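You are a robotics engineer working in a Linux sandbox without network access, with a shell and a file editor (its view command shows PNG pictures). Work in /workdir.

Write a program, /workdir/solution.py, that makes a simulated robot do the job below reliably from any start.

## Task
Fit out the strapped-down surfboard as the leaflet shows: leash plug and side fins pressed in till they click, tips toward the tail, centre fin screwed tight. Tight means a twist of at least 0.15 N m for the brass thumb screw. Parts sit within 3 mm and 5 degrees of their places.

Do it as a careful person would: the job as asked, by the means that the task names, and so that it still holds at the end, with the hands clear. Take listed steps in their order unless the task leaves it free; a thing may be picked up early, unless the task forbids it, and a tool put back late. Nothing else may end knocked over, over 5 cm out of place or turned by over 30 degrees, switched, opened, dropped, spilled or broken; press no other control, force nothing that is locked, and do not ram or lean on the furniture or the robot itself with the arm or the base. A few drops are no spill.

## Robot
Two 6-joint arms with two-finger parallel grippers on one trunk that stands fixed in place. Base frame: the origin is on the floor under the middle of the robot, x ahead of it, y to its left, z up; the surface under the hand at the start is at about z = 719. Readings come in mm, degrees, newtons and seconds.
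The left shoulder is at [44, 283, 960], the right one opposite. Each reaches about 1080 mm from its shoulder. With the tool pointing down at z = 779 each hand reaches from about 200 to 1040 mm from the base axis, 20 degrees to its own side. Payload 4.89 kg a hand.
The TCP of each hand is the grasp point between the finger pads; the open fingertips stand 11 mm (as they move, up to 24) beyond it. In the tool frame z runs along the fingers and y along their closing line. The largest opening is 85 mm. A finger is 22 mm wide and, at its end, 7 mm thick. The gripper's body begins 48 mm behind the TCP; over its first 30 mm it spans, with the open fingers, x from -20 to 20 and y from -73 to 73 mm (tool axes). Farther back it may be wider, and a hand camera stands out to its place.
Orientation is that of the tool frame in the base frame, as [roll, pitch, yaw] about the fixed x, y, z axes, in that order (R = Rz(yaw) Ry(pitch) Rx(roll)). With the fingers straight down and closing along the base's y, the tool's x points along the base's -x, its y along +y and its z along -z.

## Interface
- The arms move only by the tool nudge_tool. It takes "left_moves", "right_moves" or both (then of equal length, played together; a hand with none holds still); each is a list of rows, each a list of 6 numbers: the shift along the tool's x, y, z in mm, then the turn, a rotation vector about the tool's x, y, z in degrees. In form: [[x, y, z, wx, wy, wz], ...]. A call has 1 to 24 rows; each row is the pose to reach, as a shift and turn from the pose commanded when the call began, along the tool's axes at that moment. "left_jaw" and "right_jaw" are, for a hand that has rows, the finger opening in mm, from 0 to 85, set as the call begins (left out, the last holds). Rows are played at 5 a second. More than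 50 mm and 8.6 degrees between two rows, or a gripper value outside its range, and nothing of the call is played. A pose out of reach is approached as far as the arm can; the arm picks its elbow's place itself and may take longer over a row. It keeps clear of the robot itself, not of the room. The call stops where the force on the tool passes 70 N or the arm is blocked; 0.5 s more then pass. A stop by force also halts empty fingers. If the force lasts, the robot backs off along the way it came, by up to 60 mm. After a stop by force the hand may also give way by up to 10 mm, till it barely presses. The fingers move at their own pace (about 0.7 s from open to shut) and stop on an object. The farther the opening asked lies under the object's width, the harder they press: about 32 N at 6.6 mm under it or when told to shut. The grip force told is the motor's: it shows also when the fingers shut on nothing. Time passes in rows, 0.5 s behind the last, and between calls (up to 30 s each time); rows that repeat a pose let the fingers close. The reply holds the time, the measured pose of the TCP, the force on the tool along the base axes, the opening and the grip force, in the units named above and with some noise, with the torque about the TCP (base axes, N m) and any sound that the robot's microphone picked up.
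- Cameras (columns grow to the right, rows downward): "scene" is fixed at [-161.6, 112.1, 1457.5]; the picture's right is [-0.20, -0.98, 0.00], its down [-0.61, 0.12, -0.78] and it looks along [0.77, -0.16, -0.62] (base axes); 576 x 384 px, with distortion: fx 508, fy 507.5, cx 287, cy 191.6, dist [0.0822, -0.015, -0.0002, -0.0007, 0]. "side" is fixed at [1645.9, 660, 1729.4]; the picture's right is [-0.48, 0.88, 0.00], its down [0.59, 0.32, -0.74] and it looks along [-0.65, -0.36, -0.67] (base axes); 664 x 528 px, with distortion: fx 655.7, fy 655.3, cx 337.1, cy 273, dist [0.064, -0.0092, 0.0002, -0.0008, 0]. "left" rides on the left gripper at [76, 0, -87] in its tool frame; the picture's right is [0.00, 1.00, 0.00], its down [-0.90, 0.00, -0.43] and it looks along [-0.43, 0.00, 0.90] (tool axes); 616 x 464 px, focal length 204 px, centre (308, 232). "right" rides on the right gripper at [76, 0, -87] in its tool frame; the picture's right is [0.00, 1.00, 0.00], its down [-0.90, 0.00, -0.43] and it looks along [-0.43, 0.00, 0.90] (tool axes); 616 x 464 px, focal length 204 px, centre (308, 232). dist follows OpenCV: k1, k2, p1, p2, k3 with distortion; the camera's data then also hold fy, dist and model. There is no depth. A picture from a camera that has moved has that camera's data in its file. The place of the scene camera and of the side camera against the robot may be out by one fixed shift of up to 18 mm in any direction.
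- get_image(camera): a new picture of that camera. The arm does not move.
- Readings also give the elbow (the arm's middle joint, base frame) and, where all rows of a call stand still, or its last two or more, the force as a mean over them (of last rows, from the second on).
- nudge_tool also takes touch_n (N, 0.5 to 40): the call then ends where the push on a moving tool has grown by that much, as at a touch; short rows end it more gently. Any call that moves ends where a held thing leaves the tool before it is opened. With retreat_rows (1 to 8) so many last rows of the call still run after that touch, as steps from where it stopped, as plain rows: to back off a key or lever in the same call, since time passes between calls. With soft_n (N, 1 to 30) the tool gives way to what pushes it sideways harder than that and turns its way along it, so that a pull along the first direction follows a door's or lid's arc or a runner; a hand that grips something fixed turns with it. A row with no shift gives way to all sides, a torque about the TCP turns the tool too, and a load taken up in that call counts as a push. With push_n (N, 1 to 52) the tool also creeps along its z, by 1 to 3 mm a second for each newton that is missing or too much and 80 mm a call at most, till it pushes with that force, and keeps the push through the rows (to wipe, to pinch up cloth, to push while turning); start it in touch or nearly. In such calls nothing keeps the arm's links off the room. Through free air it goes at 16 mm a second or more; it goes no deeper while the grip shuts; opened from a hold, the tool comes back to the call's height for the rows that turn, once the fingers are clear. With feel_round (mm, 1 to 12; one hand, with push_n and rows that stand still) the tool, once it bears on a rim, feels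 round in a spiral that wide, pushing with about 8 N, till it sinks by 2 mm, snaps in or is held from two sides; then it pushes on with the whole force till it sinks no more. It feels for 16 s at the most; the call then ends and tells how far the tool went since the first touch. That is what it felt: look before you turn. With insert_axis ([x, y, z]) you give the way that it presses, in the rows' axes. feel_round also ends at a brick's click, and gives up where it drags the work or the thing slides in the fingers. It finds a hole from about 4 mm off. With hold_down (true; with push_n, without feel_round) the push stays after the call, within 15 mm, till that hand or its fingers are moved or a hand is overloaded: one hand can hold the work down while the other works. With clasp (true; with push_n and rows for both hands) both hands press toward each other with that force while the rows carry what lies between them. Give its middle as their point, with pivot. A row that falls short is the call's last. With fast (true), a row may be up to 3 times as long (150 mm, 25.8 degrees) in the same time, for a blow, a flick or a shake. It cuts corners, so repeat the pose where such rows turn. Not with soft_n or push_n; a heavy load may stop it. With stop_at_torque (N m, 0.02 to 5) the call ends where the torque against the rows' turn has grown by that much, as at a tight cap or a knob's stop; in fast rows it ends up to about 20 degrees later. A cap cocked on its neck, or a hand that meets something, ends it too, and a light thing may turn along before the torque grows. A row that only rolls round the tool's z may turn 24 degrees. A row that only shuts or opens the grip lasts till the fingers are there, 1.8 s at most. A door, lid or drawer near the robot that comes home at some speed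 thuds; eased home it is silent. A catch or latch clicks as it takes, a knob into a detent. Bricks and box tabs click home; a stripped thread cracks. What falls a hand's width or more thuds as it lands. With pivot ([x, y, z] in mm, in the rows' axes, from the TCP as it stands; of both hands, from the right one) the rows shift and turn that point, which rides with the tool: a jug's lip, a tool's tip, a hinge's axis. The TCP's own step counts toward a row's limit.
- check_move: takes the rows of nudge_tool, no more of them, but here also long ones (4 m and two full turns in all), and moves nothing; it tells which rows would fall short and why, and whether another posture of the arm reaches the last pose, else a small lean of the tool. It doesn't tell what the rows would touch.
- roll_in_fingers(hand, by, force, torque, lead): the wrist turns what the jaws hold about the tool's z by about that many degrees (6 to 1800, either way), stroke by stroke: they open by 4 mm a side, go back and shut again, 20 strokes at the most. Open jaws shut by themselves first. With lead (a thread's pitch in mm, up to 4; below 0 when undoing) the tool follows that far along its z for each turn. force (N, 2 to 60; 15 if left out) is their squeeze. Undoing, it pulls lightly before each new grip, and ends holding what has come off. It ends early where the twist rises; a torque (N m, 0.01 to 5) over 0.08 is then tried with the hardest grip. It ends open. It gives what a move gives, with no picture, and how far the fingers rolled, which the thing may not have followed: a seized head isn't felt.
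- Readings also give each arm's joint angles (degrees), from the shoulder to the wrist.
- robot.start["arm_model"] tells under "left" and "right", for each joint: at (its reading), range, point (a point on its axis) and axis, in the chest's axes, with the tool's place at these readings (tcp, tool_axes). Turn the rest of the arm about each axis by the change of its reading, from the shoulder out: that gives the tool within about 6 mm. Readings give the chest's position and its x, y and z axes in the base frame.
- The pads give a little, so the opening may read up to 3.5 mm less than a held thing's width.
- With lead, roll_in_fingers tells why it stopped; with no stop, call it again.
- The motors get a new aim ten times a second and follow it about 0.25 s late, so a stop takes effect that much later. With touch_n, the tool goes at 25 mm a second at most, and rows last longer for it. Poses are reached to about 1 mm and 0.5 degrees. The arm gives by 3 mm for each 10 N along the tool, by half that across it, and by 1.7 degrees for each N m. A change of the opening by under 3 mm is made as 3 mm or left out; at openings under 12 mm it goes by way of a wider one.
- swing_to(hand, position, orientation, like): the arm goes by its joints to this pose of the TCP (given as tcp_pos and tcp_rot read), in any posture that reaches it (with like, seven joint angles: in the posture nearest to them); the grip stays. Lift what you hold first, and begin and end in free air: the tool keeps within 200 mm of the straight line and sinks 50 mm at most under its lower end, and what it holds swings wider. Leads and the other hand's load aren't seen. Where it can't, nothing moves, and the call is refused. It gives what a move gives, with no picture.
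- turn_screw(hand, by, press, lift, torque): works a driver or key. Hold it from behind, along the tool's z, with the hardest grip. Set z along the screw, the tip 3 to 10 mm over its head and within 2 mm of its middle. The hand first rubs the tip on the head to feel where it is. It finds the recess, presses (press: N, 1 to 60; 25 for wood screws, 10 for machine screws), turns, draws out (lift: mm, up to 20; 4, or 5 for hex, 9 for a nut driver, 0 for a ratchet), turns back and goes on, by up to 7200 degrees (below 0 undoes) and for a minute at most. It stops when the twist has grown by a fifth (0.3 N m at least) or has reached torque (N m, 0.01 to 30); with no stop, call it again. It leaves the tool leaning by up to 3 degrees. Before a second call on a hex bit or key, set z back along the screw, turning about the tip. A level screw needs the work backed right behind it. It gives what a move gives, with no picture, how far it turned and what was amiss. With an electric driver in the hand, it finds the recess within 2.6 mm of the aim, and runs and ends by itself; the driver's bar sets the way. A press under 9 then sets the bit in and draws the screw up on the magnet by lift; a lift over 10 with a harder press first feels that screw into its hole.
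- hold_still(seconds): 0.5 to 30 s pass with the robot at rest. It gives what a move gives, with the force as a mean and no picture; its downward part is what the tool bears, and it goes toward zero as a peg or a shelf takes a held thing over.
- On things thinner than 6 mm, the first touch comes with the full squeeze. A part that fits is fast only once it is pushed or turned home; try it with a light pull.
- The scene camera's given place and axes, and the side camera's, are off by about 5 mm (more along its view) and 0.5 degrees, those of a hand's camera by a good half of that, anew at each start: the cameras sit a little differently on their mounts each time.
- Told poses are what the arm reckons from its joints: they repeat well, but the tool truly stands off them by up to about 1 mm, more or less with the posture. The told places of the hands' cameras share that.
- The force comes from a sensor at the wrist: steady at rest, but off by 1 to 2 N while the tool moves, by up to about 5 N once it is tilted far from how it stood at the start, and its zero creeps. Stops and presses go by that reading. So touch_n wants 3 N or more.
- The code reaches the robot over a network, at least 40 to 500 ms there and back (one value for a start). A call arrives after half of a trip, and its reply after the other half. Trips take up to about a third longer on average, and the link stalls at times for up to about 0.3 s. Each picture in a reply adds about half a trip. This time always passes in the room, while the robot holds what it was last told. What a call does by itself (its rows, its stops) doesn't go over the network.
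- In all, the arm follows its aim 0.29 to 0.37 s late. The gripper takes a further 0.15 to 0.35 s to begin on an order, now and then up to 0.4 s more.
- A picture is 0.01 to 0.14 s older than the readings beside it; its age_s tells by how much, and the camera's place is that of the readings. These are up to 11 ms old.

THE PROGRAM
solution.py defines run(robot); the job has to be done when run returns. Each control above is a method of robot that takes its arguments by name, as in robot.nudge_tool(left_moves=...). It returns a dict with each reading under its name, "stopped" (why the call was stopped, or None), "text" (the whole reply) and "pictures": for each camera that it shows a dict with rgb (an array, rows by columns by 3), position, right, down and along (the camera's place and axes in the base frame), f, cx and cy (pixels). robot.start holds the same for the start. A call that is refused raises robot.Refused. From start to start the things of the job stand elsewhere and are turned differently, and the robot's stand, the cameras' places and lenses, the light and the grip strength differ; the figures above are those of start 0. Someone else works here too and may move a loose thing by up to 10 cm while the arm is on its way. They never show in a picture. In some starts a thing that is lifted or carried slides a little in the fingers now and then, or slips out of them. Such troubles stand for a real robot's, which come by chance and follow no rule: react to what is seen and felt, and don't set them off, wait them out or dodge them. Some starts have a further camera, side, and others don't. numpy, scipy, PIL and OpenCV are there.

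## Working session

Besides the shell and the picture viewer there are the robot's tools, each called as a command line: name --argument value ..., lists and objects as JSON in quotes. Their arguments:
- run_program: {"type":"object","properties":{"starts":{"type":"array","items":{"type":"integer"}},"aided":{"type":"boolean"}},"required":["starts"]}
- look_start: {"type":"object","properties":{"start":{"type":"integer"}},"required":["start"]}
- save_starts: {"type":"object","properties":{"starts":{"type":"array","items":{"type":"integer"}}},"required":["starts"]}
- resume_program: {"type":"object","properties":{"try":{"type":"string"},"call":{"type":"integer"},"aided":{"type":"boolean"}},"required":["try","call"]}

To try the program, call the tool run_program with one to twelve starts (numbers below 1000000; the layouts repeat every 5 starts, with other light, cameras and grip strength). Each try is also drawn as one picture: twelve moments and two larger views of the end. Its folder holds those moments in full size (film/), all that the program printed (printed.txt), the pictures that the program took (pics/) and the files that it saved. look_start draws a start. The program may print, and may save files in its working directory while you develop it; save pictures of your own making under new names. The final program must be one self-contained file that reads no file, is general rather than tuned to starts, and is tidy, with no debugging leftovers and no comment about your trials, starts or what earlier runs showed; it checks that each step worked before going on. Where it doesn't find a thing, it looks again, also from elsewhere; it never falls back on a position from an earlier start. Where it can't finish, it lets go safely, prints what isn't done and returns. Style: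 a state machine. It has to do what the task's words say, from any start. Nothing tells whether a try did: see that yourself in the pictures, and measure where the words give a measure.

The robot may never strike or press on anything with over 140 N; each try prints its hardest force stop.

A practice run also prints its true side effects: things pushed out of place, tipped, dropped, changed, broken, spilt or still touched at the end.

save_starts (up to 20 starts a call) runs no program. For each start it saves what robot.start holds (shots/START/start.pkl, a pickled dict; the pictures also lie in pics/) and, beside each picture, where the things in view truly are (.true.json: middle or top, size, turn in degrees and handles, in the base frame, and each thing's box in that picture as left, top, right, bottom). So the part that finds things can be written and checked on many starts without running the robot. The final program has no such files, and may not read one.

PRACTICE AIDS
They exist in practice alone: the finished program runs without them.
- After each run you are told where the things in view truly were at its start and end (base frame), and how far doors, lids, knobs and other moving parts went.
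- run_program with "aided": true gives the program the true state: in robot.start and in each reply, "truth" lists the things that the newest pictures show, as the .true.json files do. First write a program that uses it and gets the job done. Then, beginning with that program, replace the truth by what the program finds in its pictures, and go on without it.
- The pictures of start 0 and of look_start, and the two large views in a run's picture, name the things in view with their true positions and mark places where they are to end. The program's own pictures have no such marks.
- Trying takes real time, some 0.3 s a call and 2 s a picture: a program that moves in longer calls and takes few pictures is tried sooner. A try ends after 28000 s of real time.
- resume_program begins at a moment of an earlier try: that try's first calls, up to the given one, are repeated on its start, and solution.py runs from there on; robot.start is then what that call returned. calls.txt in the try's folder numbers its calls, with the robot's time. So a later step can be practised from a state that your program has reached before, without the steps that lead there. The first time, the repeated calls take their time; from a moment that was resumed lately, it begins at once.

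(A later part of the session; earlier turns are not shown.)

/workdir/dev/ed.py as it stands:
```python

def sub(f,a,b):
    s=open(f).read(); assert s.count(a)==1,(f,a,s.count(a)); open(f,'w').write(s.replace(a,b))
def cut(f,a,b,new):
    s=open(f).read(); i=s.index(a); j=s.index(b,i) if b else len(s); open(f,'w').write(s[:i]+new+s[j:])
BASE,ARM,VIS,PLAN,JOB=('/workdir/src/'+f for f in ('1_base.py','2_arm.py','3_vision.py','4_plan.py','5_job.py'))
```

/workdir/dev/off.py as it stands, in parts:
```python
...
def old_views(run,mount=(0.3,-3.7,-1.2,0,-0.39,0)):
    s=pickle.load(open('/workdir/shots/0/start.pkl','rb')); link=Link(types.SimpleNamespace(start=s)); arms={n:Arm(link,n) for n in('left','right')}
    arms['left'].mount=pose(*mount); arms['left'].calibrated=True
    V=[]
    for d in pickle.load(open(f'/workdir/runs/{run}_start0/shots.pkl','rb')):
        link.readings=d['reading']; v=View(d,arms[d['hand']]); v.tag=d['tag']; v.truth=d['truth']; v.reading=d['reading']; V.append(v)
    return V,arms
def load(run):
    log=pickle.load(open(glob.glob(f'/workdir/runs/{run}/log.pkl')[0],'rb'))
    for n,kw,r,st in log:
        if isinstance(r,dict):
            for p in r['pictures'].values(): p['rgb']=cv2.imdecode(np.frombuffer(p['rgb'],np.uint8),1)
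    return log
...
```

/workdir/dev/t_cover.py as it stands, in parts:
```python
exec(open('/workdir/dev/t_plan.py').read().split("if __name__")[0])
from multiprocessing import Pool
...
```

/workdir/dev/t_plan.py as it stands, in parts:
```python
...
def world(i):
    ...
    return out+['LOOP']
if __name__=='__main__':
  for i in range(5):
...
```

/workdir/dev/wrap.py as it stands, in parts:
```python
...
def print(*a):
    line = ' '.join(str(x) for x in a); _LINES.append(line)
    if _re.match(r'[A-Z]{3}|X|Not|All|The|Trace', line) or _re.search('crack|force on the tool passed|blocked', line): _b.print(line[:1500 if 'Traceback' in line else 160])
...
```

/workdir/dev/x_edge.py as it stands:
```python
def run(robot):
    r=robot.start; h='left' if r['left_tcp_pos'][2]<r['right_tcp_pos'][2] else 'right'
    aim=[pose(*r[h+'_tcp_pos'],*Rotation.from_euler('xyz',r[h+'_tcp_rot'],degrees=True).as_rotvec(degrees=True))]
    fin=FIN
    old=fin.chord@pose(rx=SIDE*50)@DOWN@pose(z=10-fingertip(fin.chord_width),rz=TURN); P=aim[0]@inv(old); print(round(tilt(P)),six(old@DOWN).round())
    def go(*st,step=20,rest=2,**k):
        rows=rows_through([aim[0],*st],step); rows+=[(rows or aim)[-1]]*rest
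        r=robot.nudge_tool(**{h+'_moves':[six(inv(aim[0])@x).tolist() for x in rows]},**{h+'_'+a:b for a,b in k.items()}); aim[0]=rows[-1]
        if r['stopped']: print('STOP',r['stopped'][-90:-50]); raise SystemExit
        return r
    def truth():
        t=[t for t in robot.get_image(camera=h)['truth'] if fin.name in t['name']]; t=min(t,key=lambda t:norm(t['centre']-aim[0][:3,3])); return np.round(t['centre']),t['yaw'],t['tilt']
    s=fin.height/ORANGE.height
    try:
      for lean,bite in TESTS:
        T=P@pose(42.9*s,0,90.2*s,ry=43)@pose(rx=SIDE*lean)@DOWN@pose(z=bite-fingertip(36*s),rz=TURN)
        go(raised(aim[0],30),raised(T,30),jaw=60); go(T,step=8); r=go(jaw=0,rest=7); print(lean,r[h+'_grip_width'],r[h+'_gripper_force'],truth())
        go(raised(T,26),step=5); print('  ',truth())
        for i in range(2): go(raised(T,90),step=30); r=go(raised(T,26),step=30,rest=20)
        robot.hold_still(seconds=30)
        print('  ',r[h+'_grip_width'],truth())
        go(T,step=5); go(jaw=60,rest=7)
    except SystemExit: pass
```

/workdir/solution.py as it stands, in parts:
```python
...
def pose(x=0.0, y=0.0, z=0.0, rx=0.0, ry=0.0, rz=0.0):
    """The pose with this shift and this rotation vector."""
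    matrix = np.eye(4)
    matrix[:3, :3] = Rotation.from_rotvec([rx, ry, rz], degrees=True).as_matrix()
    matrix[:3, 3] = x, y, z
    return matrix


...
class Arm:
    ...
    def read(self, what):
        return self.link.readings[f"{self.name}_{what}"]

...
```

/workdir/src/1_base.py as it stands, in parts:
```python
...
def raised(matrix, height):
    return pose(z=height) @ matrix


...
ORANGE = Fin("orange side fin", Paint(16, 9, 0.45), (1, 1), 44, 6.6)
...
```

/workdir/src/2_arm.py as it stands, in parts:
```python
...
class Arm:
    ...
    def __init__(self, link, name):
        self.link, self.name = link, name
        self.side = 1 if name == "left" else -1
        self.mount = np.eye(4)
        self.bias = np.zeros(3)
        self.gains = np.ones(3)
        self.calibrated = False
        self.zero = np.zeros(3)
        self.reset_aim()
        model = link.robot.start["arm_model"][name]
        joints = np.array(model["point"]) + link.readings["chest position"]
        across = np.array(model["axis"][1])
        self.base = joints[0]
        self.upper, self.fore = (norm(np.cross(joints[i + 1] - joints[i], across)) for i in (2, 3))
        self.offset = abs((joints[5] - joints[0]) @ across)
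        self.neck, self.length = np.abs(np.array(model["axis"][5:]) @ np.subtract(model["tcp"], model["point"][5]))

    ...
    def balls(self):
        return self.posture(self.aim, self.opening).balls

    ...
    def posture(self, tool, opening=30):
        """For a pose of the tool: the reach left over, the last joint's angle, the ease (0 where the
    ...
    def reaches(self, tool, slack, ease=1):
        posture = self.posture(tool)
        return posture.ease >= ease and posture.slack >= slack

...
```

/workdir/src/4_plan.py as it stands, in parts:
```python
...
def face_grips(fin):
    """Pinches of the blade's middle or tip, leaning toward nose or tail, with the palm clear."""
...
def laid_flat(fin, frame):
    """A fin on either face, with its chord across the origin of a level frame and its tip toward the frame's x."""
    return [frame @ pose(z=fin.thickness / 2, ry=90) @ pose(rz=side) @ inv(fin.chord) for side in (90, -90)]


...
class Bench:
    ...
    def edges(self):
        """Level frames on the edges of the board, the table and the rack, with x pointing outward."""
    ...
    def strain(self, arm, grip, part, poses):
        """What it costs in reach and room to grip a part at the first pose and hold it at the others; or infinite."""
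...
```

View /tmp/a.png

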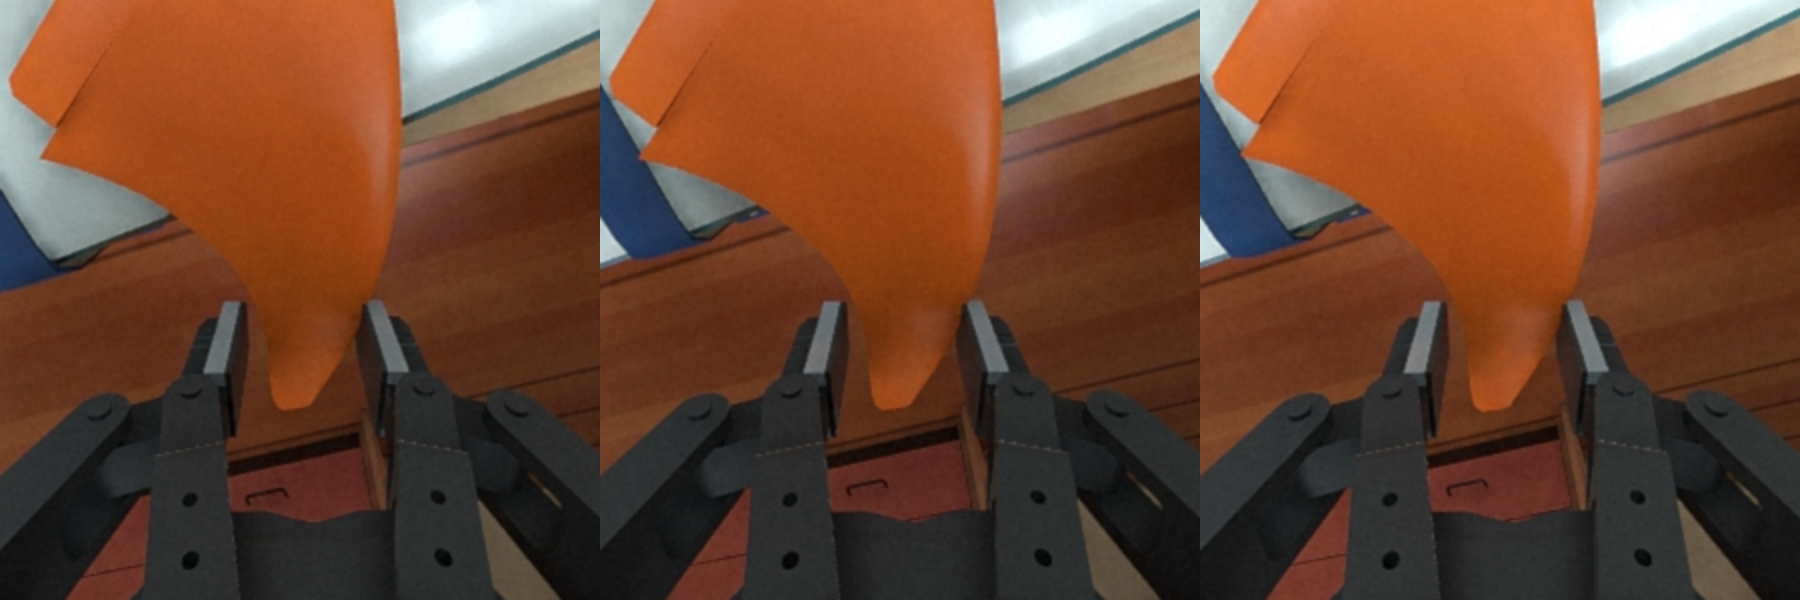

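```bash
cd /workdir && python3 - <<'E'
exec(open('/workdir/dev/ed.py').read())
f='/workdir/dev/x_edge.py'
sub(f,"    try:\n      for lean,bite in TESTS:\n","    P0=P; t0=truth()\n    try:\n      for lean,bite in TESTS:\n        t=truth(); P=pose(*t[0][:2],0,rz=t[1]-t0[1])@pose(*-t0[0][:2],0)@P0; print('test',lean,bite,t)\n")
sub(f,"return np.round(t['centre']),t['yaw'],t['tilt']","return np.int64(t['centre']),int(t['yaw']),t['tilt']")
sub(f,"; print('  ',truth())\n","\n")
E
(cat src/[12]*.py dev/x_edge.py; echo "FIN=ORANGE; SIDE=1; TURN=-90; TESTS=[(70,11),(110,5),(130,3),(60,14),(50,18),(40,22),(50,13)]") > solution.py
```

```text
(no output)
```

resume_program --try "029_start4" --call 520 --aided true

```text
start 4: the program ran to its end; ended at 2043 s after 35 calls; force stops 0; side effects: none; picture: runs/033_start4/film.png
truly, at the start (base frame, mm): teal centre fin middle [462.0, -69.0, 797.0], turned -121.0 degrees; orange side fin middle [406.0, -59.0, 786.0], turned -121.0 degrees; orange side fin middle [543.0, -140.0, 786.0], turned -121.0 degrees; yellow side fin middle [362.0, -30.0, 775.0], turned -121.0 degrees; yellow side fin middle [498.0, -111.0, 775.0], turned -121.0 degrees; brass thumb screw middle [419.0, 59.0, 739.0], turned -121.0 degrees; red leash plug middle [456.0, 25.0, 745.0], turned -123.0 degrees; leaflet middle [903.0, -42.0, 851.0], turned -106.0 degrees
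truly, at the end (base frame, mm): teal centre fin middle [760.0, 298.0, 868.0], turned -121.0 degrees; orange side fin middle [962.0, 373.0, 858.0], turned -121.0 degrees; orange side fin middle [716.0, 613.0, 811.0], turned 86.0 degrees; yellow side fin middle [362.0, -30.0, 775.0], turned -121.0 degrees; yellow side fin middle [498.0, -111.0, 775.0], turned -121.0 degrees; brass thumb screw middle [801.0, 367.0, 811.0], turned -91.0 degrees; red leash plug middle [698.0, 194.0, 802.0], turned -121.0 degrees; truck hanger middle [249.0, -749.0, 798.0], turned -121.0 degrees; leaflet middle [574.0, -884.0, 851.0], turned -121.0 degrees
90 [ 20.  -6.  67.  52. -24.  74.]
test 70 11 (array([711, 623, 811]), 86, 91)
70 39.5 43.2 (array([711, 621, 811]), 88, 91)
   39.1 (array([711, 621, 836]), 88, 90)
test 110 5 (array([711, 621, 811]), 87, 91)
110 38.4 42.7 (array([711, 619, 811]), 89, 91)
   38.0 (array([712, 618, 835]), 88, 90)
test 130 3 (array([712, 618, 811]), 88, 91)
130 0.0 34.2 (array([715, 613, 813]), 85, 102)
STOP ow 3 (left hand): the held thing left th
```

```bash
cd /workdir && (cat src/[12]*.py dev/x_edge.py; echo "FIN=ORANGE; SIDE=1; TURN=-90; TESTS=[(60,14),(50,18),(40,22),(130,9),(30,27),(50,13)]") > solution.py
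```

```text
(no output)
```

resume_program --try "029_start4" --call 520 --aided true

```text
start 4: the program ran to its end; ended at 1913 s after 7 calls; force stops 0; side effects: fin large1 is still touched; picture: runs/034_start4/film.png
truly, at the start (base frame, mm): teal centre fin middle [462.0, -69.0, 797.0], turned -121.0 degrees; orange side fin middle [406.0, -59.0, 786.0], turned -121.0 degrees; orange side fin middle [543.0, -140.0, 786.0], turned -121.0 degrees; yellow side fin middle [362.0, -30.0, 775.0], turned -121.0 degrees; yellow side fin middle [498.0, -111.0, 775.0], turned -121.0 degrees; brass thumb screw middle [419.0, 59.0, 739.0], turned -121.0 degrees; red leash plug middle [456.0, 25.0, 745.0], turned -123.0 degrees; leaflet middle [903.0, -42.0, 851.0], turned -106.0 degrees
truly, at the end (base frame, mm): teal centre fin middle [760.0, 298.0, 868.0], turned -121.0 degrees; orange side fin middle [962.0, 373.0, 858.0], turned -121.0 degrees; orange side fin middle [720.0, 605.0, 840.0], turned 132.0 degrees; yellow side fin middle [362.0, -30.0, 775.0], turned -121.0 degrees; yellow side fin middle [498.0, -111.0, 775.0], turned -121.0 degrees; brass thumb screw middle [801.0, 367.0, 811.0], turned -91.0 degrees; red leash plug middle [698.0, 194.0, 802.0], turned -121.0 degrees; truck hanger middle [249.0, -749.0, 798.0], turned -121.0 degrees; leaflet middle [574.0, -884.0, 851.0], turned -121.0 degrees
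90 [ 20.  -6.  67.  52. -24.  74.]
test 60 14 (array([711, 623, 811]), 86, 91)
60 39.1 43.6 (array([711, 620, 811]), 86, 92)
STOP ow 8 (left hand): the held thing left th
```

```bash
cd /workdir && cat > /tmp/a.py <<'E'
exec(open('/workdir/dev/t_plan.py').read().split("if __name__")[0])
s=pickle.load(open('/workdir/shots/0/start.pkl','rb')); m=s['arm_model']['left']; print(m['range'],m['at'])
for i in range(5):
    b=world(i); p=b.parts[1]; a=b.arms[0]
    if i==0: print(a.base,a.upper,a.fore,a.offset,a.neck,a.length)
    for e in b.edges()[:8:1]:
        w=b.board@laid_flat(ORANGE,e@pose(x=17))[0]; o=[]
        for a in b.arms:
            G=[g for g in face_grips(ORANGE) if not g.firm]
            ok=[g for g in G if all(a.reaches(w@g.hold@pose(z=-z),2) for z in (0,g.run_in))]
            P=ok and a.posture(w@ok[len(ok)//2].hold)
            o.append((len(ok),sum(b.strain(a,g,p,[w,raised(w,26)])<np.inf for g in G),P and P.balls[P.balls[:,2].argmin(),:3].round()))
        if i in (0,2,4): print(i,e[:2,3].round(),*o)
E
python3 /tmp/a.py | sed 's/np.int64//g; s/array//g'
```

```text
[[-170.0, 170.0], [-95.0, 112.0], [0.0, 0.0], [2.0, 164.0], [-66.0, 273.0], [-170.0, 170.0], [-175.0, 175.0]] [6.46, 17.08, 0.0, 91.94, 109.07, 90.01, 6.42]
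[ 60.  420.  960.1] 425.0016120952701 392.0513719227301 133.95832000000001 100.01722999999991 241.98851000000002
0 [-378. -208.] (14, (6), ([497., 588., 693.])) (0, 0, [])
0 [-312. -201.] (20, (9), ([464., 548., 693.])) (0, 0, [])
0 [-248. -191.] (22, (8), ([432., 498., 693.])) (0, 0, [])
0 [-182. -178.] (22, (6), ([396., 420., 693.])) (0, 0, [])
0 [-118. -159.] (24, (2), ([366., 334., 693.])) (8, 0, ([372., 250., 693.]))
0 [ -52. -134.] (24, 0, ([342., 242., 693.])) (10, 0, ([350., 179., 693.]))
0 [ 100. -233.] (14, 0, ([436., 269., 665.])) (0, 0, [])
0 [ 150. -233.] (12, 0, ([149., 202., 602.])) (0, 0, [])
2 [-378. -208.] (24, 0, ([387., 270., 699.])) (16, 0, ([404., 187., 699.]))
2 [-312. -201.] (26, 0, ([385., 240., 699.])) (16, 0, ([403., 116., 699.]))
2 [-248. -191.] (26, 0, ([391., 202., 699.])) (20, 0, ([399.,  57., 699.]))
2 [-182. -178.] (30, 0, ([402., 157., 699.])) (22, 0, ([401.,  -9., 699.]))
2 [-118. -159.] (30, 0, ([420., 106., 699.])) (26, 0, ([410., -79., 699.]))
2 [ -52. -134.] (32, 0, ([436.,  33., 699.])) (28, 0, ([ 425., -152.,  699.]))
2 [ 100. -233.] (32, 0, ([341., -33., 608.])) (22, 0, ([ 288., -210.,  608.]))
2 [ 150. -233.] (32, 0, ([347., -66., 608.])) (14, 0, ([ 279., -218.,  608.]))
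4 [-378. -208.] (18, (12), ([646., 706., 755.])) (0, 0, [])
4 [-312. -201.] (22, (12), ([622., 647., 755.])) (0, 0, [])
4 [-248. -191.] (22, (10), ([593., 583., 755.])) (0, 0, [])
4 [-182. -178.] (20, (6), ([345., 439., 692.])) (0, 0, [])
4 [-118. -159.] (22, (2), ([326., 371., 692.])) (6, 0, ([344., 289., 692.]))
4 [ -52. -134.] (20, 0, ([316., 277., 692.])) (12, 0, ([332., 215., 692.]))
4 [ 100. -233.] (14, 0, ([404., 317., 664.])) (0, 0, [])
4 [ 150. -233.] (10, 0, ([384., 273., 664.])) (0, 0, [])
```

View /workdir/start0/pics/000_side.png

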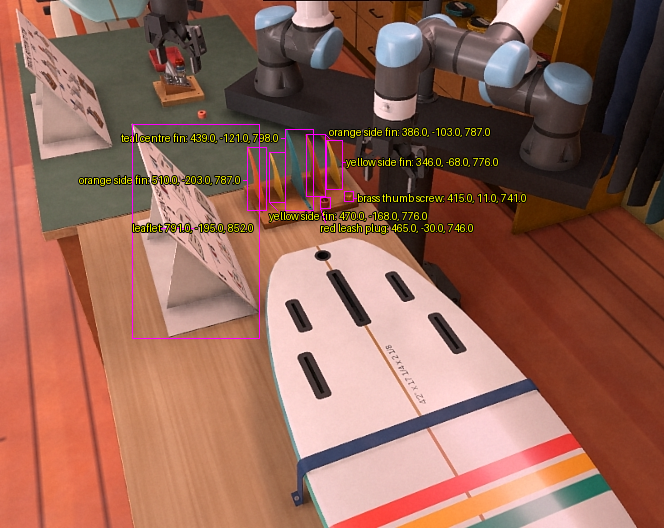

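```bash
cd /workdir && wc -l src/*.py && cat src/1_base.py src/2_arm.py
```

```text
  237 src/1_base.py
  226 src/2_arm.py
  435 src/3_vision.py
  412 src/4_plan.py
  571 src/5_job.py
 1881 total
"""Fits out a strapped-down surfboard in the order of its leaflet.

Leash plug, centre fin, thumb screw, the two orange fins, the two yellow fins.  A state
machine (class Job) takes each part through fetching, carrying, entering, fastening and
inspecting.  Lengths are in mm, angles in degrees, and poses are 4 x 4 matrices.

The frames of the board, the rack and the fins have x toward the tail and z up.
"""
import itertools
from collections import namedtuple
from enum import Enum, auto
from functools import lru_cache

import cv2
import numpy as np
from numpy.linalg import inv, norm
from scipy import ndimage
from scipy.optimize import least_squares
from scipy.spatial import cKDTree
from scipy.spatial.transform import Rotation


class Trouble(Exception):
    """A step did not work out."""


# ------------------------------------------------------------------------------ geometry

UP = np.array([0.0, 0.0, 1.0])


def pose(x=0.0, y=0.0, z=0.0, rx=0.0, ry=0.0, rz=0.0):
    """The pose with this shift and this rotation vector."""
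    matrix = np.eye(4)
    matrix[:3, :3] = Rotation.from_rotvec([rx, ry, rz], degrees=True).as_matrix()
    matrix[:3, 3] = x, y, z
    return matrix


def six(matrix):
    """The shift and the rotation vector of a pose."""
    return np.r_[matrix[:3, 3], Rotation.from_matrix(matrix[:3, :3]).as_rotvec(degrees=True)]


def apply(matrix, points):
    return np.asarray(points, float) @ matrix[:3, :3].T + matrix[:3, 3]


def raised(matrix, height):
    return pose(z=height) @ matrix


def placed(matrix, point):
    """The same orientation at another point."""
    return pose(*(point - matrix[:3, 3])) @ matrix


def between(first, second, share):
    return first @ pose(*(six(inv(first) @ second) * share))


def gap(first, second):
    """The distance and the angle from one pose to another."""
    change = six(inv(first) @ second)
    return norm(change[:3]), norm(change[3:])


def unit(vectors):
    return vectors / (norm(vectors, axis=-1, keepdims=True) + 1e-12)


def heading(vector):
    return np.degrees(np.arctan2(vector[1], vector[0]))


def tilt(matrix):
    return np.degrees(np.arccos(np.clip(matrix[2, 2], -1, 1)))


def wrap(angle, period=360.0):
    return (angle + period / 2) % period - period / 2


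DOWN = pose(ry=180)


# -------------------------------------------------------------------------------- shapes
# An outline is an array (n, 3, 3): for each sample its point, tangent and outward direction.

def line_edges(start, end, outward, spacing):
    start, end = np.array(start, float), np.array(end, float)
    count = max(1, round(norm(end - start) / spacing))
    return np.array([(start + (end - start) * (i + 0.5) / count, unit(end - start), outward)
                     for i in range(count)])


def ring_edges(centre, radius, count):
    angles = (np.arange(count) + 0.5) * 2 * np.pi / count
    outward = np.c_[np.cos(angles), np.sin(angles), np.zeros(count)]
    return np.stack([outward * radius + centre, np.cross(UP, outward), outward], axis=1)


def box_edges(x, y, length, width, corner):
    """The straight sides of a level rectangle with rounded corners."""
    a, b = length / 2, width / 2
    sides = []
    for s in (1, -1):
        sides.append(line_edges((x - a + corner, y + s * b, 0), (x + a - corner, y + s * b, 0), (0, s, 0), 5))
        sides.append(line_edges((x + s * a, y - b + corner, 0), (x + s * a, y + b - corner, 0), (s, 0, 0), 1.5))
    return np.vstack(sides)


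def profile_edges(corners, spacing):
    """A line through (x, z) corners that runs clockwise round a fin seen from -y."""
    return np.vstack([line_edges((a[0], 0, a[1]), (b[0], 0, b[1]),
                                 unit(np.array([a[1] - b[1], 0, b[0] - a[0]])), spacing)
                      for a, b in zip(corners, corners[1:])])


def silhouette(profile, thickness, eye):
    """The samples of a plate's profile that are not seen edge on, each on the face that bounds the plate."""
    outline = profile[np.abs(unit(eye - profile[:, 0])[:, 1]) > 0.28]
    facing = np.sum((eye - outline[:, 0]) * outline[:, 2], axis=1)
    outline[:, 0, 1] = -np.sign(facing * eye[1]) * thickness / 2
    return outline


# The hue of a paint, how far it may stray, and the saturation under which a pixel is too dull for it.
Paint = namedtuple("Paint", "hue width dull")


class Fin:
    """A fin; its origin is the middle of the blade's foot, with the tab below it.

    Of all parts: the foot lies `depth` under the origin and has surely entered its mouth once it
    is `entry` deep; the origin is `standing` over the board when stood in, and `seated` when home.
    """

    depth, entry, standing, seated = 15.0, 6.0, 1.2, 0.5

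    def __init__(self, name, paint, scale, half_tab, thickness, tongue=()):
        self.name, self.paint, self.half_tab, self.thickness = name, paint, half_tab, thickness
        self.chord, self.chord_width = pose(18 * scale[0], 0, 62 * scale[1], ry=20), 63 * scale[0]
        blade = BLADE * scale
        self.height = blade[:, 1].max()
        tab = [(half_tab, -3), (half_tab, -self.depth), (-half_tab, -self.depth), *(tongue or [(-half_tab, -3)])]
        self.blade_edges, self.tab_edges = profile_edges(blade, 5), profile_edges(tab, 3)
        self.corners = np.insert(np.vstack([blade, tab]), 1, 0, axis=1)
        self.core = self.height * np.array([(x, 0, z) for x, z in (
            (-0.3, 0.12), (-0.15, 0.35), (0.0, 0.55), (0.2, 0.7), (0.4, 0.82), (0.55, 0.91), (0.22, 0.45))])
        self.middle = self.height * np.array([0.08, 0, 0.4])
        self.balance = self.height * np.array([0.06, 0, 0.23])
        self.crown = self.blade_edges[:, 0]
        rim = np.vstack([self.blade_edges, self.tab_edges[::2]])
        self.inside = np.vstack([self.core, rim[::3, 0] - 4 * rim[::3, 2]])
        self.hull = np.vstack([self.middle + (rim[::skip, 0] - self.middle) * share
                               for skip, share in ((1, 1), (2, 0.75), (3, 0.5), (6, 0.25))])

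    def outline(self, eye):
        return np.vstack([silhouette(self.blade_edges, 3.0, eye), silhouette(self.tab_edges, self.thickness, eye)])

    def flattened(self, where, floor):
        """The pose nearest to this one in which the fin lies flat on a floor of this height."""
        normal = UP * np.copysign(1, where[2, 1])
        along = unit(np.cross(normal, where[:3, 2]) + where[:3, 0] * (1, 1, 0))
        return pose(*where[:2, 3], floor + self.thickness / 2, rz=heading(along)) @ pose(rx=90 * normal[2])


class Round:
    """The plug or the screw; its origin is the middle of its top face, which shows a sharp ring.

    drums: radius, top and bottom of the head and of what lies below it.
    rests: for each way that it can lie, its tilt and the height of the head's middle.
    """

    def __init__(self, name, paint, ring, drums, rests, entry, standing, seated):
        self.name, self.paint, self.drums, self.rests = name, paint, drums, rests
        self.depth, self.entry, self.standing, self.seated = -drums[-1][2], entry, standing, seated
        self.radius, self.head = drums[0][0], -drums[0][2]
        self.ring = ring_edges((0, 0, 0), ring, 40)
        self.core = ring_edges((0, 0, 0), 10.3, 9)[:, 0]
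        self.middle = self.balance = -UP * self.head / 2
        self.crown = np.vstack([ring_edges((0, 0, z), self.radius, 12)[:, 0] for z in drums[0][1:]])
        self.hull = np.vstack([self.crown, -UP * self.depth])

    def outline(self, eye):
        """The drums' sides and the bounding half of each rim, but for what the head hides."""
        pieces = []
        across = unit(np.cross(UP, eye))
        for radius, top, bottom in self.drums:
            for z, end in ((top, 1), (bottom, -1)):
                rim = ring_edges((0, 0, z), radius, round(2 * radius))
                facing = np.sum(unit(eye - rim[:, 0]) * rim[:, 2], axis=1)
                pieces.append(rim[facing < 0 if end * (eye[2] - z) > 0 else facing > 0.2])
            if abs(unit(eye)[2]) < 0.75:
                pieces += [line_edges(out * radius + UP * top, out * radius + UP * bottom, out, 2.5)
                           for out in (across, -across)]
        outline = np.vstack(pieces)
        rays = outline[:, :1] + unit(eye - outline[:, :1]) * np.arange(2, 40, 2)[:, None]
        in_head = (norm(rays[..., :2], axis=2) < self.radius - 0.5) & (rays[..., 2] < -2) & (rays[..., 2] > -self.head)
        return outline[~in_head.any(axis=1)]


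BLADE = np.array([(-54.8, 0), (-45.1, 18.4), (-33.7, 38.3), (-19.9, 57.8), (-7.8, 71.3), (9.7, 86.4), (23.8, 95.3),
                  (40.9, 103.4), (56.5, 108.5), (69, 112.4), (75.8, 110.5), (77.3, 105.2), (70.9, 97.6), (61, 87.5),
                  (53, 77.7), (45.2, 63.1), (42.5, 47.9), (42.6, 33.4), (47.5, 14.4), (57.1, 0)])
ORANGE = Fin("orange side fin", Paint(16, 9, 0.45), (1, 1), 44, 6.6)
YELLOW = Fin("yellow side fin", Paint(40, 9, 0.55), (0.795, 0.811), 35, 6.6)
TEAL = Fin("teal centre fin", Paint(187, 22, 0.15), (1.073, 1.2), 50, 8.8, [(-50, -8), (-100, -8), (-100, -2)])
PLUG = Round("leash plug", Paint(2, 10, 0.3), 8.9, drums=[(11.9, -1.5, -18)],
             rests=[(0, 9), (180, 9), (90, 11.9)], entry=2.8, standing=14.0, seated=2.5)
SCREW = Round("thumb screw", Paint(39, 10, 0.35), 10.8, drums=[(11.9, -1.5, -12), (5.5, -12, -19), (2, -19, -31)],
              rests=[(0, 13), (180, 6), (90, 11.9), (62, 13.3)], entry=4.0, standing=23.0, seated=18.2)
COCKED = [(lean, 7) for lean in (25, 50, 72, 115, 145)]

# The centre fin's tab runs on ahead of its blade as a tongue with the screw's hole.
TONGUE_EDGES = np.vstack([line_edges((-98, s * 4.4, -2), (-60, s * 4.4, -2), (0, s, 0), 3) for s in (1, -1)]
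                         + [line_edges((-100, -3, -2), (-100, 3, -2), (-1, 0, 0), 1),
                            ring_edges((-88, 0, -2), 2.3, 12) * [[1], [1], [-1]]])

# The board's origin is the middle of the plug's cup.  Flanges: x, y, length, width.
FLANGES = np.array([(0, 0, 35.8, 35.8), (-138.1, 0, 173.2, 31.5),
                    (-150, 110, 93.5, 29), (-150, -110, 93.5, 29),
                    (-300, 135, 111.4, 29), (-300, -135, 111.4, 29)])
BOARD_EDGES = np.vstack([ring_edges((0, 0, 0), FLANGES[0, 2] / 2, 32)]
                        + [box_edges(*flange, 9) for flange in FLANGES[1:]])
BOARD_PLAN = ((-1030, -800, -450, -300, -200, -120, -40, 0, 35), (60, 200, 215, 200, 183, 162, 131, 110, 80))
BOARD_THICKNESS = 55.0
BOARD_OVER_TABLE = 90.7
STRAP_ANCHOR = 233.0    # the straps are bolted to the table's edge, this far beside the board's middle

# The rack's origin is the foot of the blade in its middle slot.
RACK_SLOTS = (-106, -53, 0, 53, 106)
RACK_BOLTS = [(x, y, -1) for x in (-60.2, 60.2) for y in (-118.5, 118.5)]
RACK_SCREW = (-97, -102, 18)
RACK_PLAN = ((-110, 70), (-127, 127))
RACK_OVER_TABLE = 19.0


# ---------------------------------------------------------------------------------- arms

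Posture = namedtuple("Posture", "slack roll ease balls")
CAMERA = np.array([76.0, 0.0, -87.0])


def fingertip(opening):
    """How far the fingertips stand beyond the TCP; the fingers swing on 57 mm links."""
    return np.sqrt(57.15 ** 2 - (opening / 2 - 5.5) ** 2) - 32.9


@lru_cache
def hand_balls(opening):
    """Balls (x, y, z, radius) in the tool frame that cover the hand, but for its very tips."""
    y, z = opening / 2, fingertip(opening)
    knuckle = 54 + opening / 10
    finger = [(y + 7, z - 22, 11), (y + 14, z - 42, 15), ((y + 22 + knuckle) / 2, -46, 15), (knuckle, -68, 15)]
    balls = [(0, s * out, back, radius) for s in (1, -1) for out, back, radius in finger]
    balls += [(x, s * (y + 4), z - back, 4) for x in (-7, 7) for s in (1, -1) for back in (7, 15)]
    balls += [(0, s * 18, -68, 20) for s in (1, -1)] + [(77, s * 22, -98, 18) for s in (1, 0, -1)]
    return np.array(balls + [(0, 0, -110, 42), (-42, 0, -98, 22), (0, 0, -155, 45), (0, 0, -200, 45)])


def hand_blocks(opening):
    """Convex blocks in the tool frame that cover what the hand hides from its own camera."""
    y, z = opening / 2, fingertip(opening)
    pad = [(11, y, z), (11, y + 8, z), (11, y + 15, z - 12), (11, y, z - 40), (11, y + 17, z - 40)]
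    links = [(20, y - 1, z - 38), (20, y + 30, z - 42), (20, 5, -75), (20, 75, -75)]
    blocks = [[(sx * a, sy * b, c) for a, b, c in block for sx in (1, -1)]
              for block in (pad, links) for sy in (1, -1)]
    return blocks + [[(a, sy * 40, c) for a, c in ((-30, -45), (20, -48), (38, -82)) for sy in (1, -1)]]


def rows_through(stations, step):
    """Poses `step` mm apart on straight lines from the first station through the others."""
    rows = []
    for start, end in zip(stations, stations[1:]):
        distance, angle = gap(start, end)
        count = int(np.ceil(max(distance / step, angle / min(7.0, step), 1)))
        rows += [between(start, end, (i + 1) / count) for i in range(count)]
    return rows


class Link:
    """The line to the robot; it keeps the newest readings and all that was heard."""

    def __init__(self, robot):
        self.robot = robot
        self.readings = robot.start
        self.sounds = []

    def call(self, control, **arguments):
        try:
            reply = getattr(self.robot, control)(**arguments)
        except self.robot.Refused as refusal:
            raise Trouble(f"{control} was refused: {refusal}") from refusal
        self.sounds += [line for line in reply["text"].splitlines() if line.startswith("heard")]
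        if "left_tcp_pos" in reply:
            self.readings = reply
        return reply

    def clicks(self):
        return sum("snap" in sound or "click" in sound for sound in self.sounds)


class Arm:
    """One arm with its hand and camera.

    Rows count from the commanded pose, which is never told, and sticking joints leave the
    hand a little off it.  So `aim` follows that pose with a Kalman filter.
    """

    def __init__(self, link, name):
        self.link, self.name = link, name
        self.side = 1 if name == "left" else -1
        self.mount = np.eye(4)
        self.bias = np.zeros(3)
        self.gains = np.ones(3)
        self.calibrated = False
        self.zero = np.zeros(3)
        self.reset_aim()
        model = link.robot.start["arm_model"][name]
        joints = np.array(model["point"]) + link.readings["chest position"]
        across = np.array(model["axis"][1])
        self.base = joints[0]
        self.upper, self.fore = (norm(np.cross(joints[i + 1] - joints[i], across)) for i in (2, 3))
        self.offset = abs((joints[5] - joints[0]) @ across)
        self.neck, self.length = np.abs(np.array(model["axis"][5:]) @ np.subtract(model["tcp"], model["point"][5]))

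    def read(self, what):
        return self.link.readings[f"{self.name}_{what}"]

    @property
    def tool(self):
        turn = Rotation.from_euler("xyz", self.read("tcp_rot"), degrees=True)
        return pose(*self.read("tcp_pos") - self.bias, *turn.as_rotvec(degrees=True))

    @property
    def opening(self):
        return self.read("grip_width")

    @property
    def balls(self):
        return self.posture(self.aim, self.opening).balls

    @property
    def force(self):
        return np.array(self.link.readings.get(f"{self.name}_mean force", self.read("wrist_force"))) - self.zero

    def tare(self):
        self.zero = self.zero + self.force

    def reset_aim(self):
        self.aim = self.tool
        self.doubt = np.diag([0.5] * 3 + [0.25] * 3) ** 2

    def posture(self, tool, opening=30):
        """For a pose of the tool: the reach left over, the last joint's angle, the ease (0 where the
        arm is cramped, at a limit or at a singularity, 1 well clear of that), and balls round the arm."""
        wrist = tool[:3, 3] - self.length * tool[:3, 2]
        out = wrist - self.base
        swing = np.arctan2(out[1], out[0]) + self.side * np.arcsin(min(1, self.offset / norm(out[:2])))
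        ahead = np.array([np.cos(swing), np.sin(swing), 0])
        across = np.cross(UP, ahead)
        neck = unit(np.cross(tool[:3, 2], across))
        bend = wrist - self.neck * neck
        end = bend + self.side * self.offset * across
        span = norm(end - self.base)
        cosine = (self.upper ** 2 + span ** 2 - self.fore ** 2) / (2 * self.upper * span)
        rise = np.arcsin((end - self.base)[2] / span) + np.arccos(np.clip(cosine, -1, 1))
        elbow = self.base + self.upper * (np.cos(rise) * ahead + np.sin(rise) * UP)
        links = [wrist, wrist - 20 * tool[:3, 2], (wrist + bend) / 2, bend, bend - 20 * neck, (bend + end) / 2]
        links += [end + (elbow - end) * share for share in np.linspace(0, 1, 9)]
        hand = hand_balls(opening)
        balls = np.vstack([np.c_[apply(tool, hand[:, :3]), hand[:, 3]], np.c_[links, np.full(len(links), 52)]])
        roll = np.degrees(np.arctan2(neck @ tool[:3, 1], -neck @ tool[:3, 0]))
        ease = min((172 - abs(roll)) / 10, (0.93 - abs(tool[:3, 2] @ across)) / 0.08,
                   ((end - self.base) @ ahead - 120) / 30, (span - 220) / 20)
        return Posture(self.upper + self.fore - span, roll, ease, balls)

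    def reaches(self, tool, slack, ease=1):
        posture = self.posture(tool)
        return posture.ease >= ease and posture.slack >= slack

    def within_reach(self, tool, slack=6):
        """The pose itself, or else drawn in toward the shoulder."""
        inward = unit((self.base - tool[:3, 3]) * (1, 1, 0))
        for _ in range(4):
            tool = pose(*inward * max(0, slack - self.posture(tool).slack)) @ tool
        return tool

    def rolled(self, tool, roll):
        """The tool turned about its own axis, so that the last joint stands at this angle."""
        return tool @ pose(rz=wrap(roll - self.posture(tool).roll))

    def upright(self, point, roll=0.0):
        return self.rolled(placed(DOWN, point), roll)

    def sweep(self, start, end):
        """Stations up to the end pose that turn the wrist the way that its limits allow."""
        rolls = [self.posture(tool).roll for tool in (start, end)]
        count = int(max(gap(start, end)[1] / 40, abs(rolls[1] - rolls[0]) / 90))
        stations = []
        for share in np.linspace(0, 1, count + 2)[1:-1]:
            mixed = start + (end - start) * share
            along = unit(mixed[:3, 2])
            lean = unit(np.cross(-UP, along)) * np.degrees(np.arccos(np.clip(-along[2], -1, 1)))
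            stations.append(self.rolled(pose(*mixed[:3, 3], *lean) @ DOWN, np.interp(share, (0, 1), rolls)))
        return stations + [end]

    def move(self, *stations, step=40.0, jaw=None, touch=None, rest=2):
        """Goes straight through the stations, `step` mm a row.  False if the robot stopped short."""
        path = rows_through((self.aim,) + stations, step)
        path += [path[-1] if path else self.aim] * rest
        for first in range(0, len(path), 24):
            batch = path[first:first + 24]
            order = {f"{self.name}_moves": [six(inv(self.aim) @ row).tolist() for row in batch]}
            if jaw is not None and first == 0:
                order[f"{self.name}_jaw"] = min(jaw, 85)
            if touch:
                order["touch_n"] = touch
            stopped = self.link.call("nudge_tool", **order)["stopped"]
            if stopped:
                if "row's line" in stopped:
                    self._follow(min(rows_through([self.aim] + batch, 0.2), key=lambda row: gap(row, self.tool)[0]))
                    self.doubt[:3, :3] += 0.25 ** 2 * np.eye(3)
                else:
                    self.reset_aim()
                if "left the tool" in stopped:
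                    raise Trouble(f"the part slipped out of the {self.name} hand")
                return False
            self._follow(batch[-1])
        return True

    def _follow(self, aim):
        carry = np.eye(6)
        carry[:3, 3:] = np.radians(np.cross(np.eye(3), aim[:3, 3] - self.aim[:3, 3])).T
        self.doubt = carry @ self.doubt @ carry.T + np.diag([0.03] * 3 + [0.003] * 3) ** 2
        self.aim = aim

    def glide(self, *stations, **options):
        """A move that has to end in free air."""
        if not self.move(*stations, **options):
            raise Trouble(f"the {self.name} arm stopped: {self.link.readings['stopped']}")
        self.settle()
        self.tare()

    def settle(self):
        """Corrects the aim by a reading taken in free air."""
        tool = self.tool
        error = np.r_[tool[:3, 3] - self.aim[:3, 3], six(tool @ inv(self.aim))[3:]]
        if norm(error[:3]) > 8:
            self.reset_aim()
            raise Trouble(f"the {self.name} arm fell short by {norm(error[:3]):.0f} mm")
        gain = self.doubt @ inv(self.doubt + np.diag([0.4] * 3 + [0.2] * 3) ** 2)
        change = gain @ error
        self.doubt = self.doubt - gain @ self.doubt
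        self.aim = placed(pose(0, 0, 0, *change[3:]) @ self.aim, self.aim[:3, 3] + change[:3])

    def set_jaw(self, opening):
        self.move(jaw=opening, rest=7)

    def look(self):
        return View(self.link.call("get_image", camera=self.name)["pictures"][self.name], self)
```

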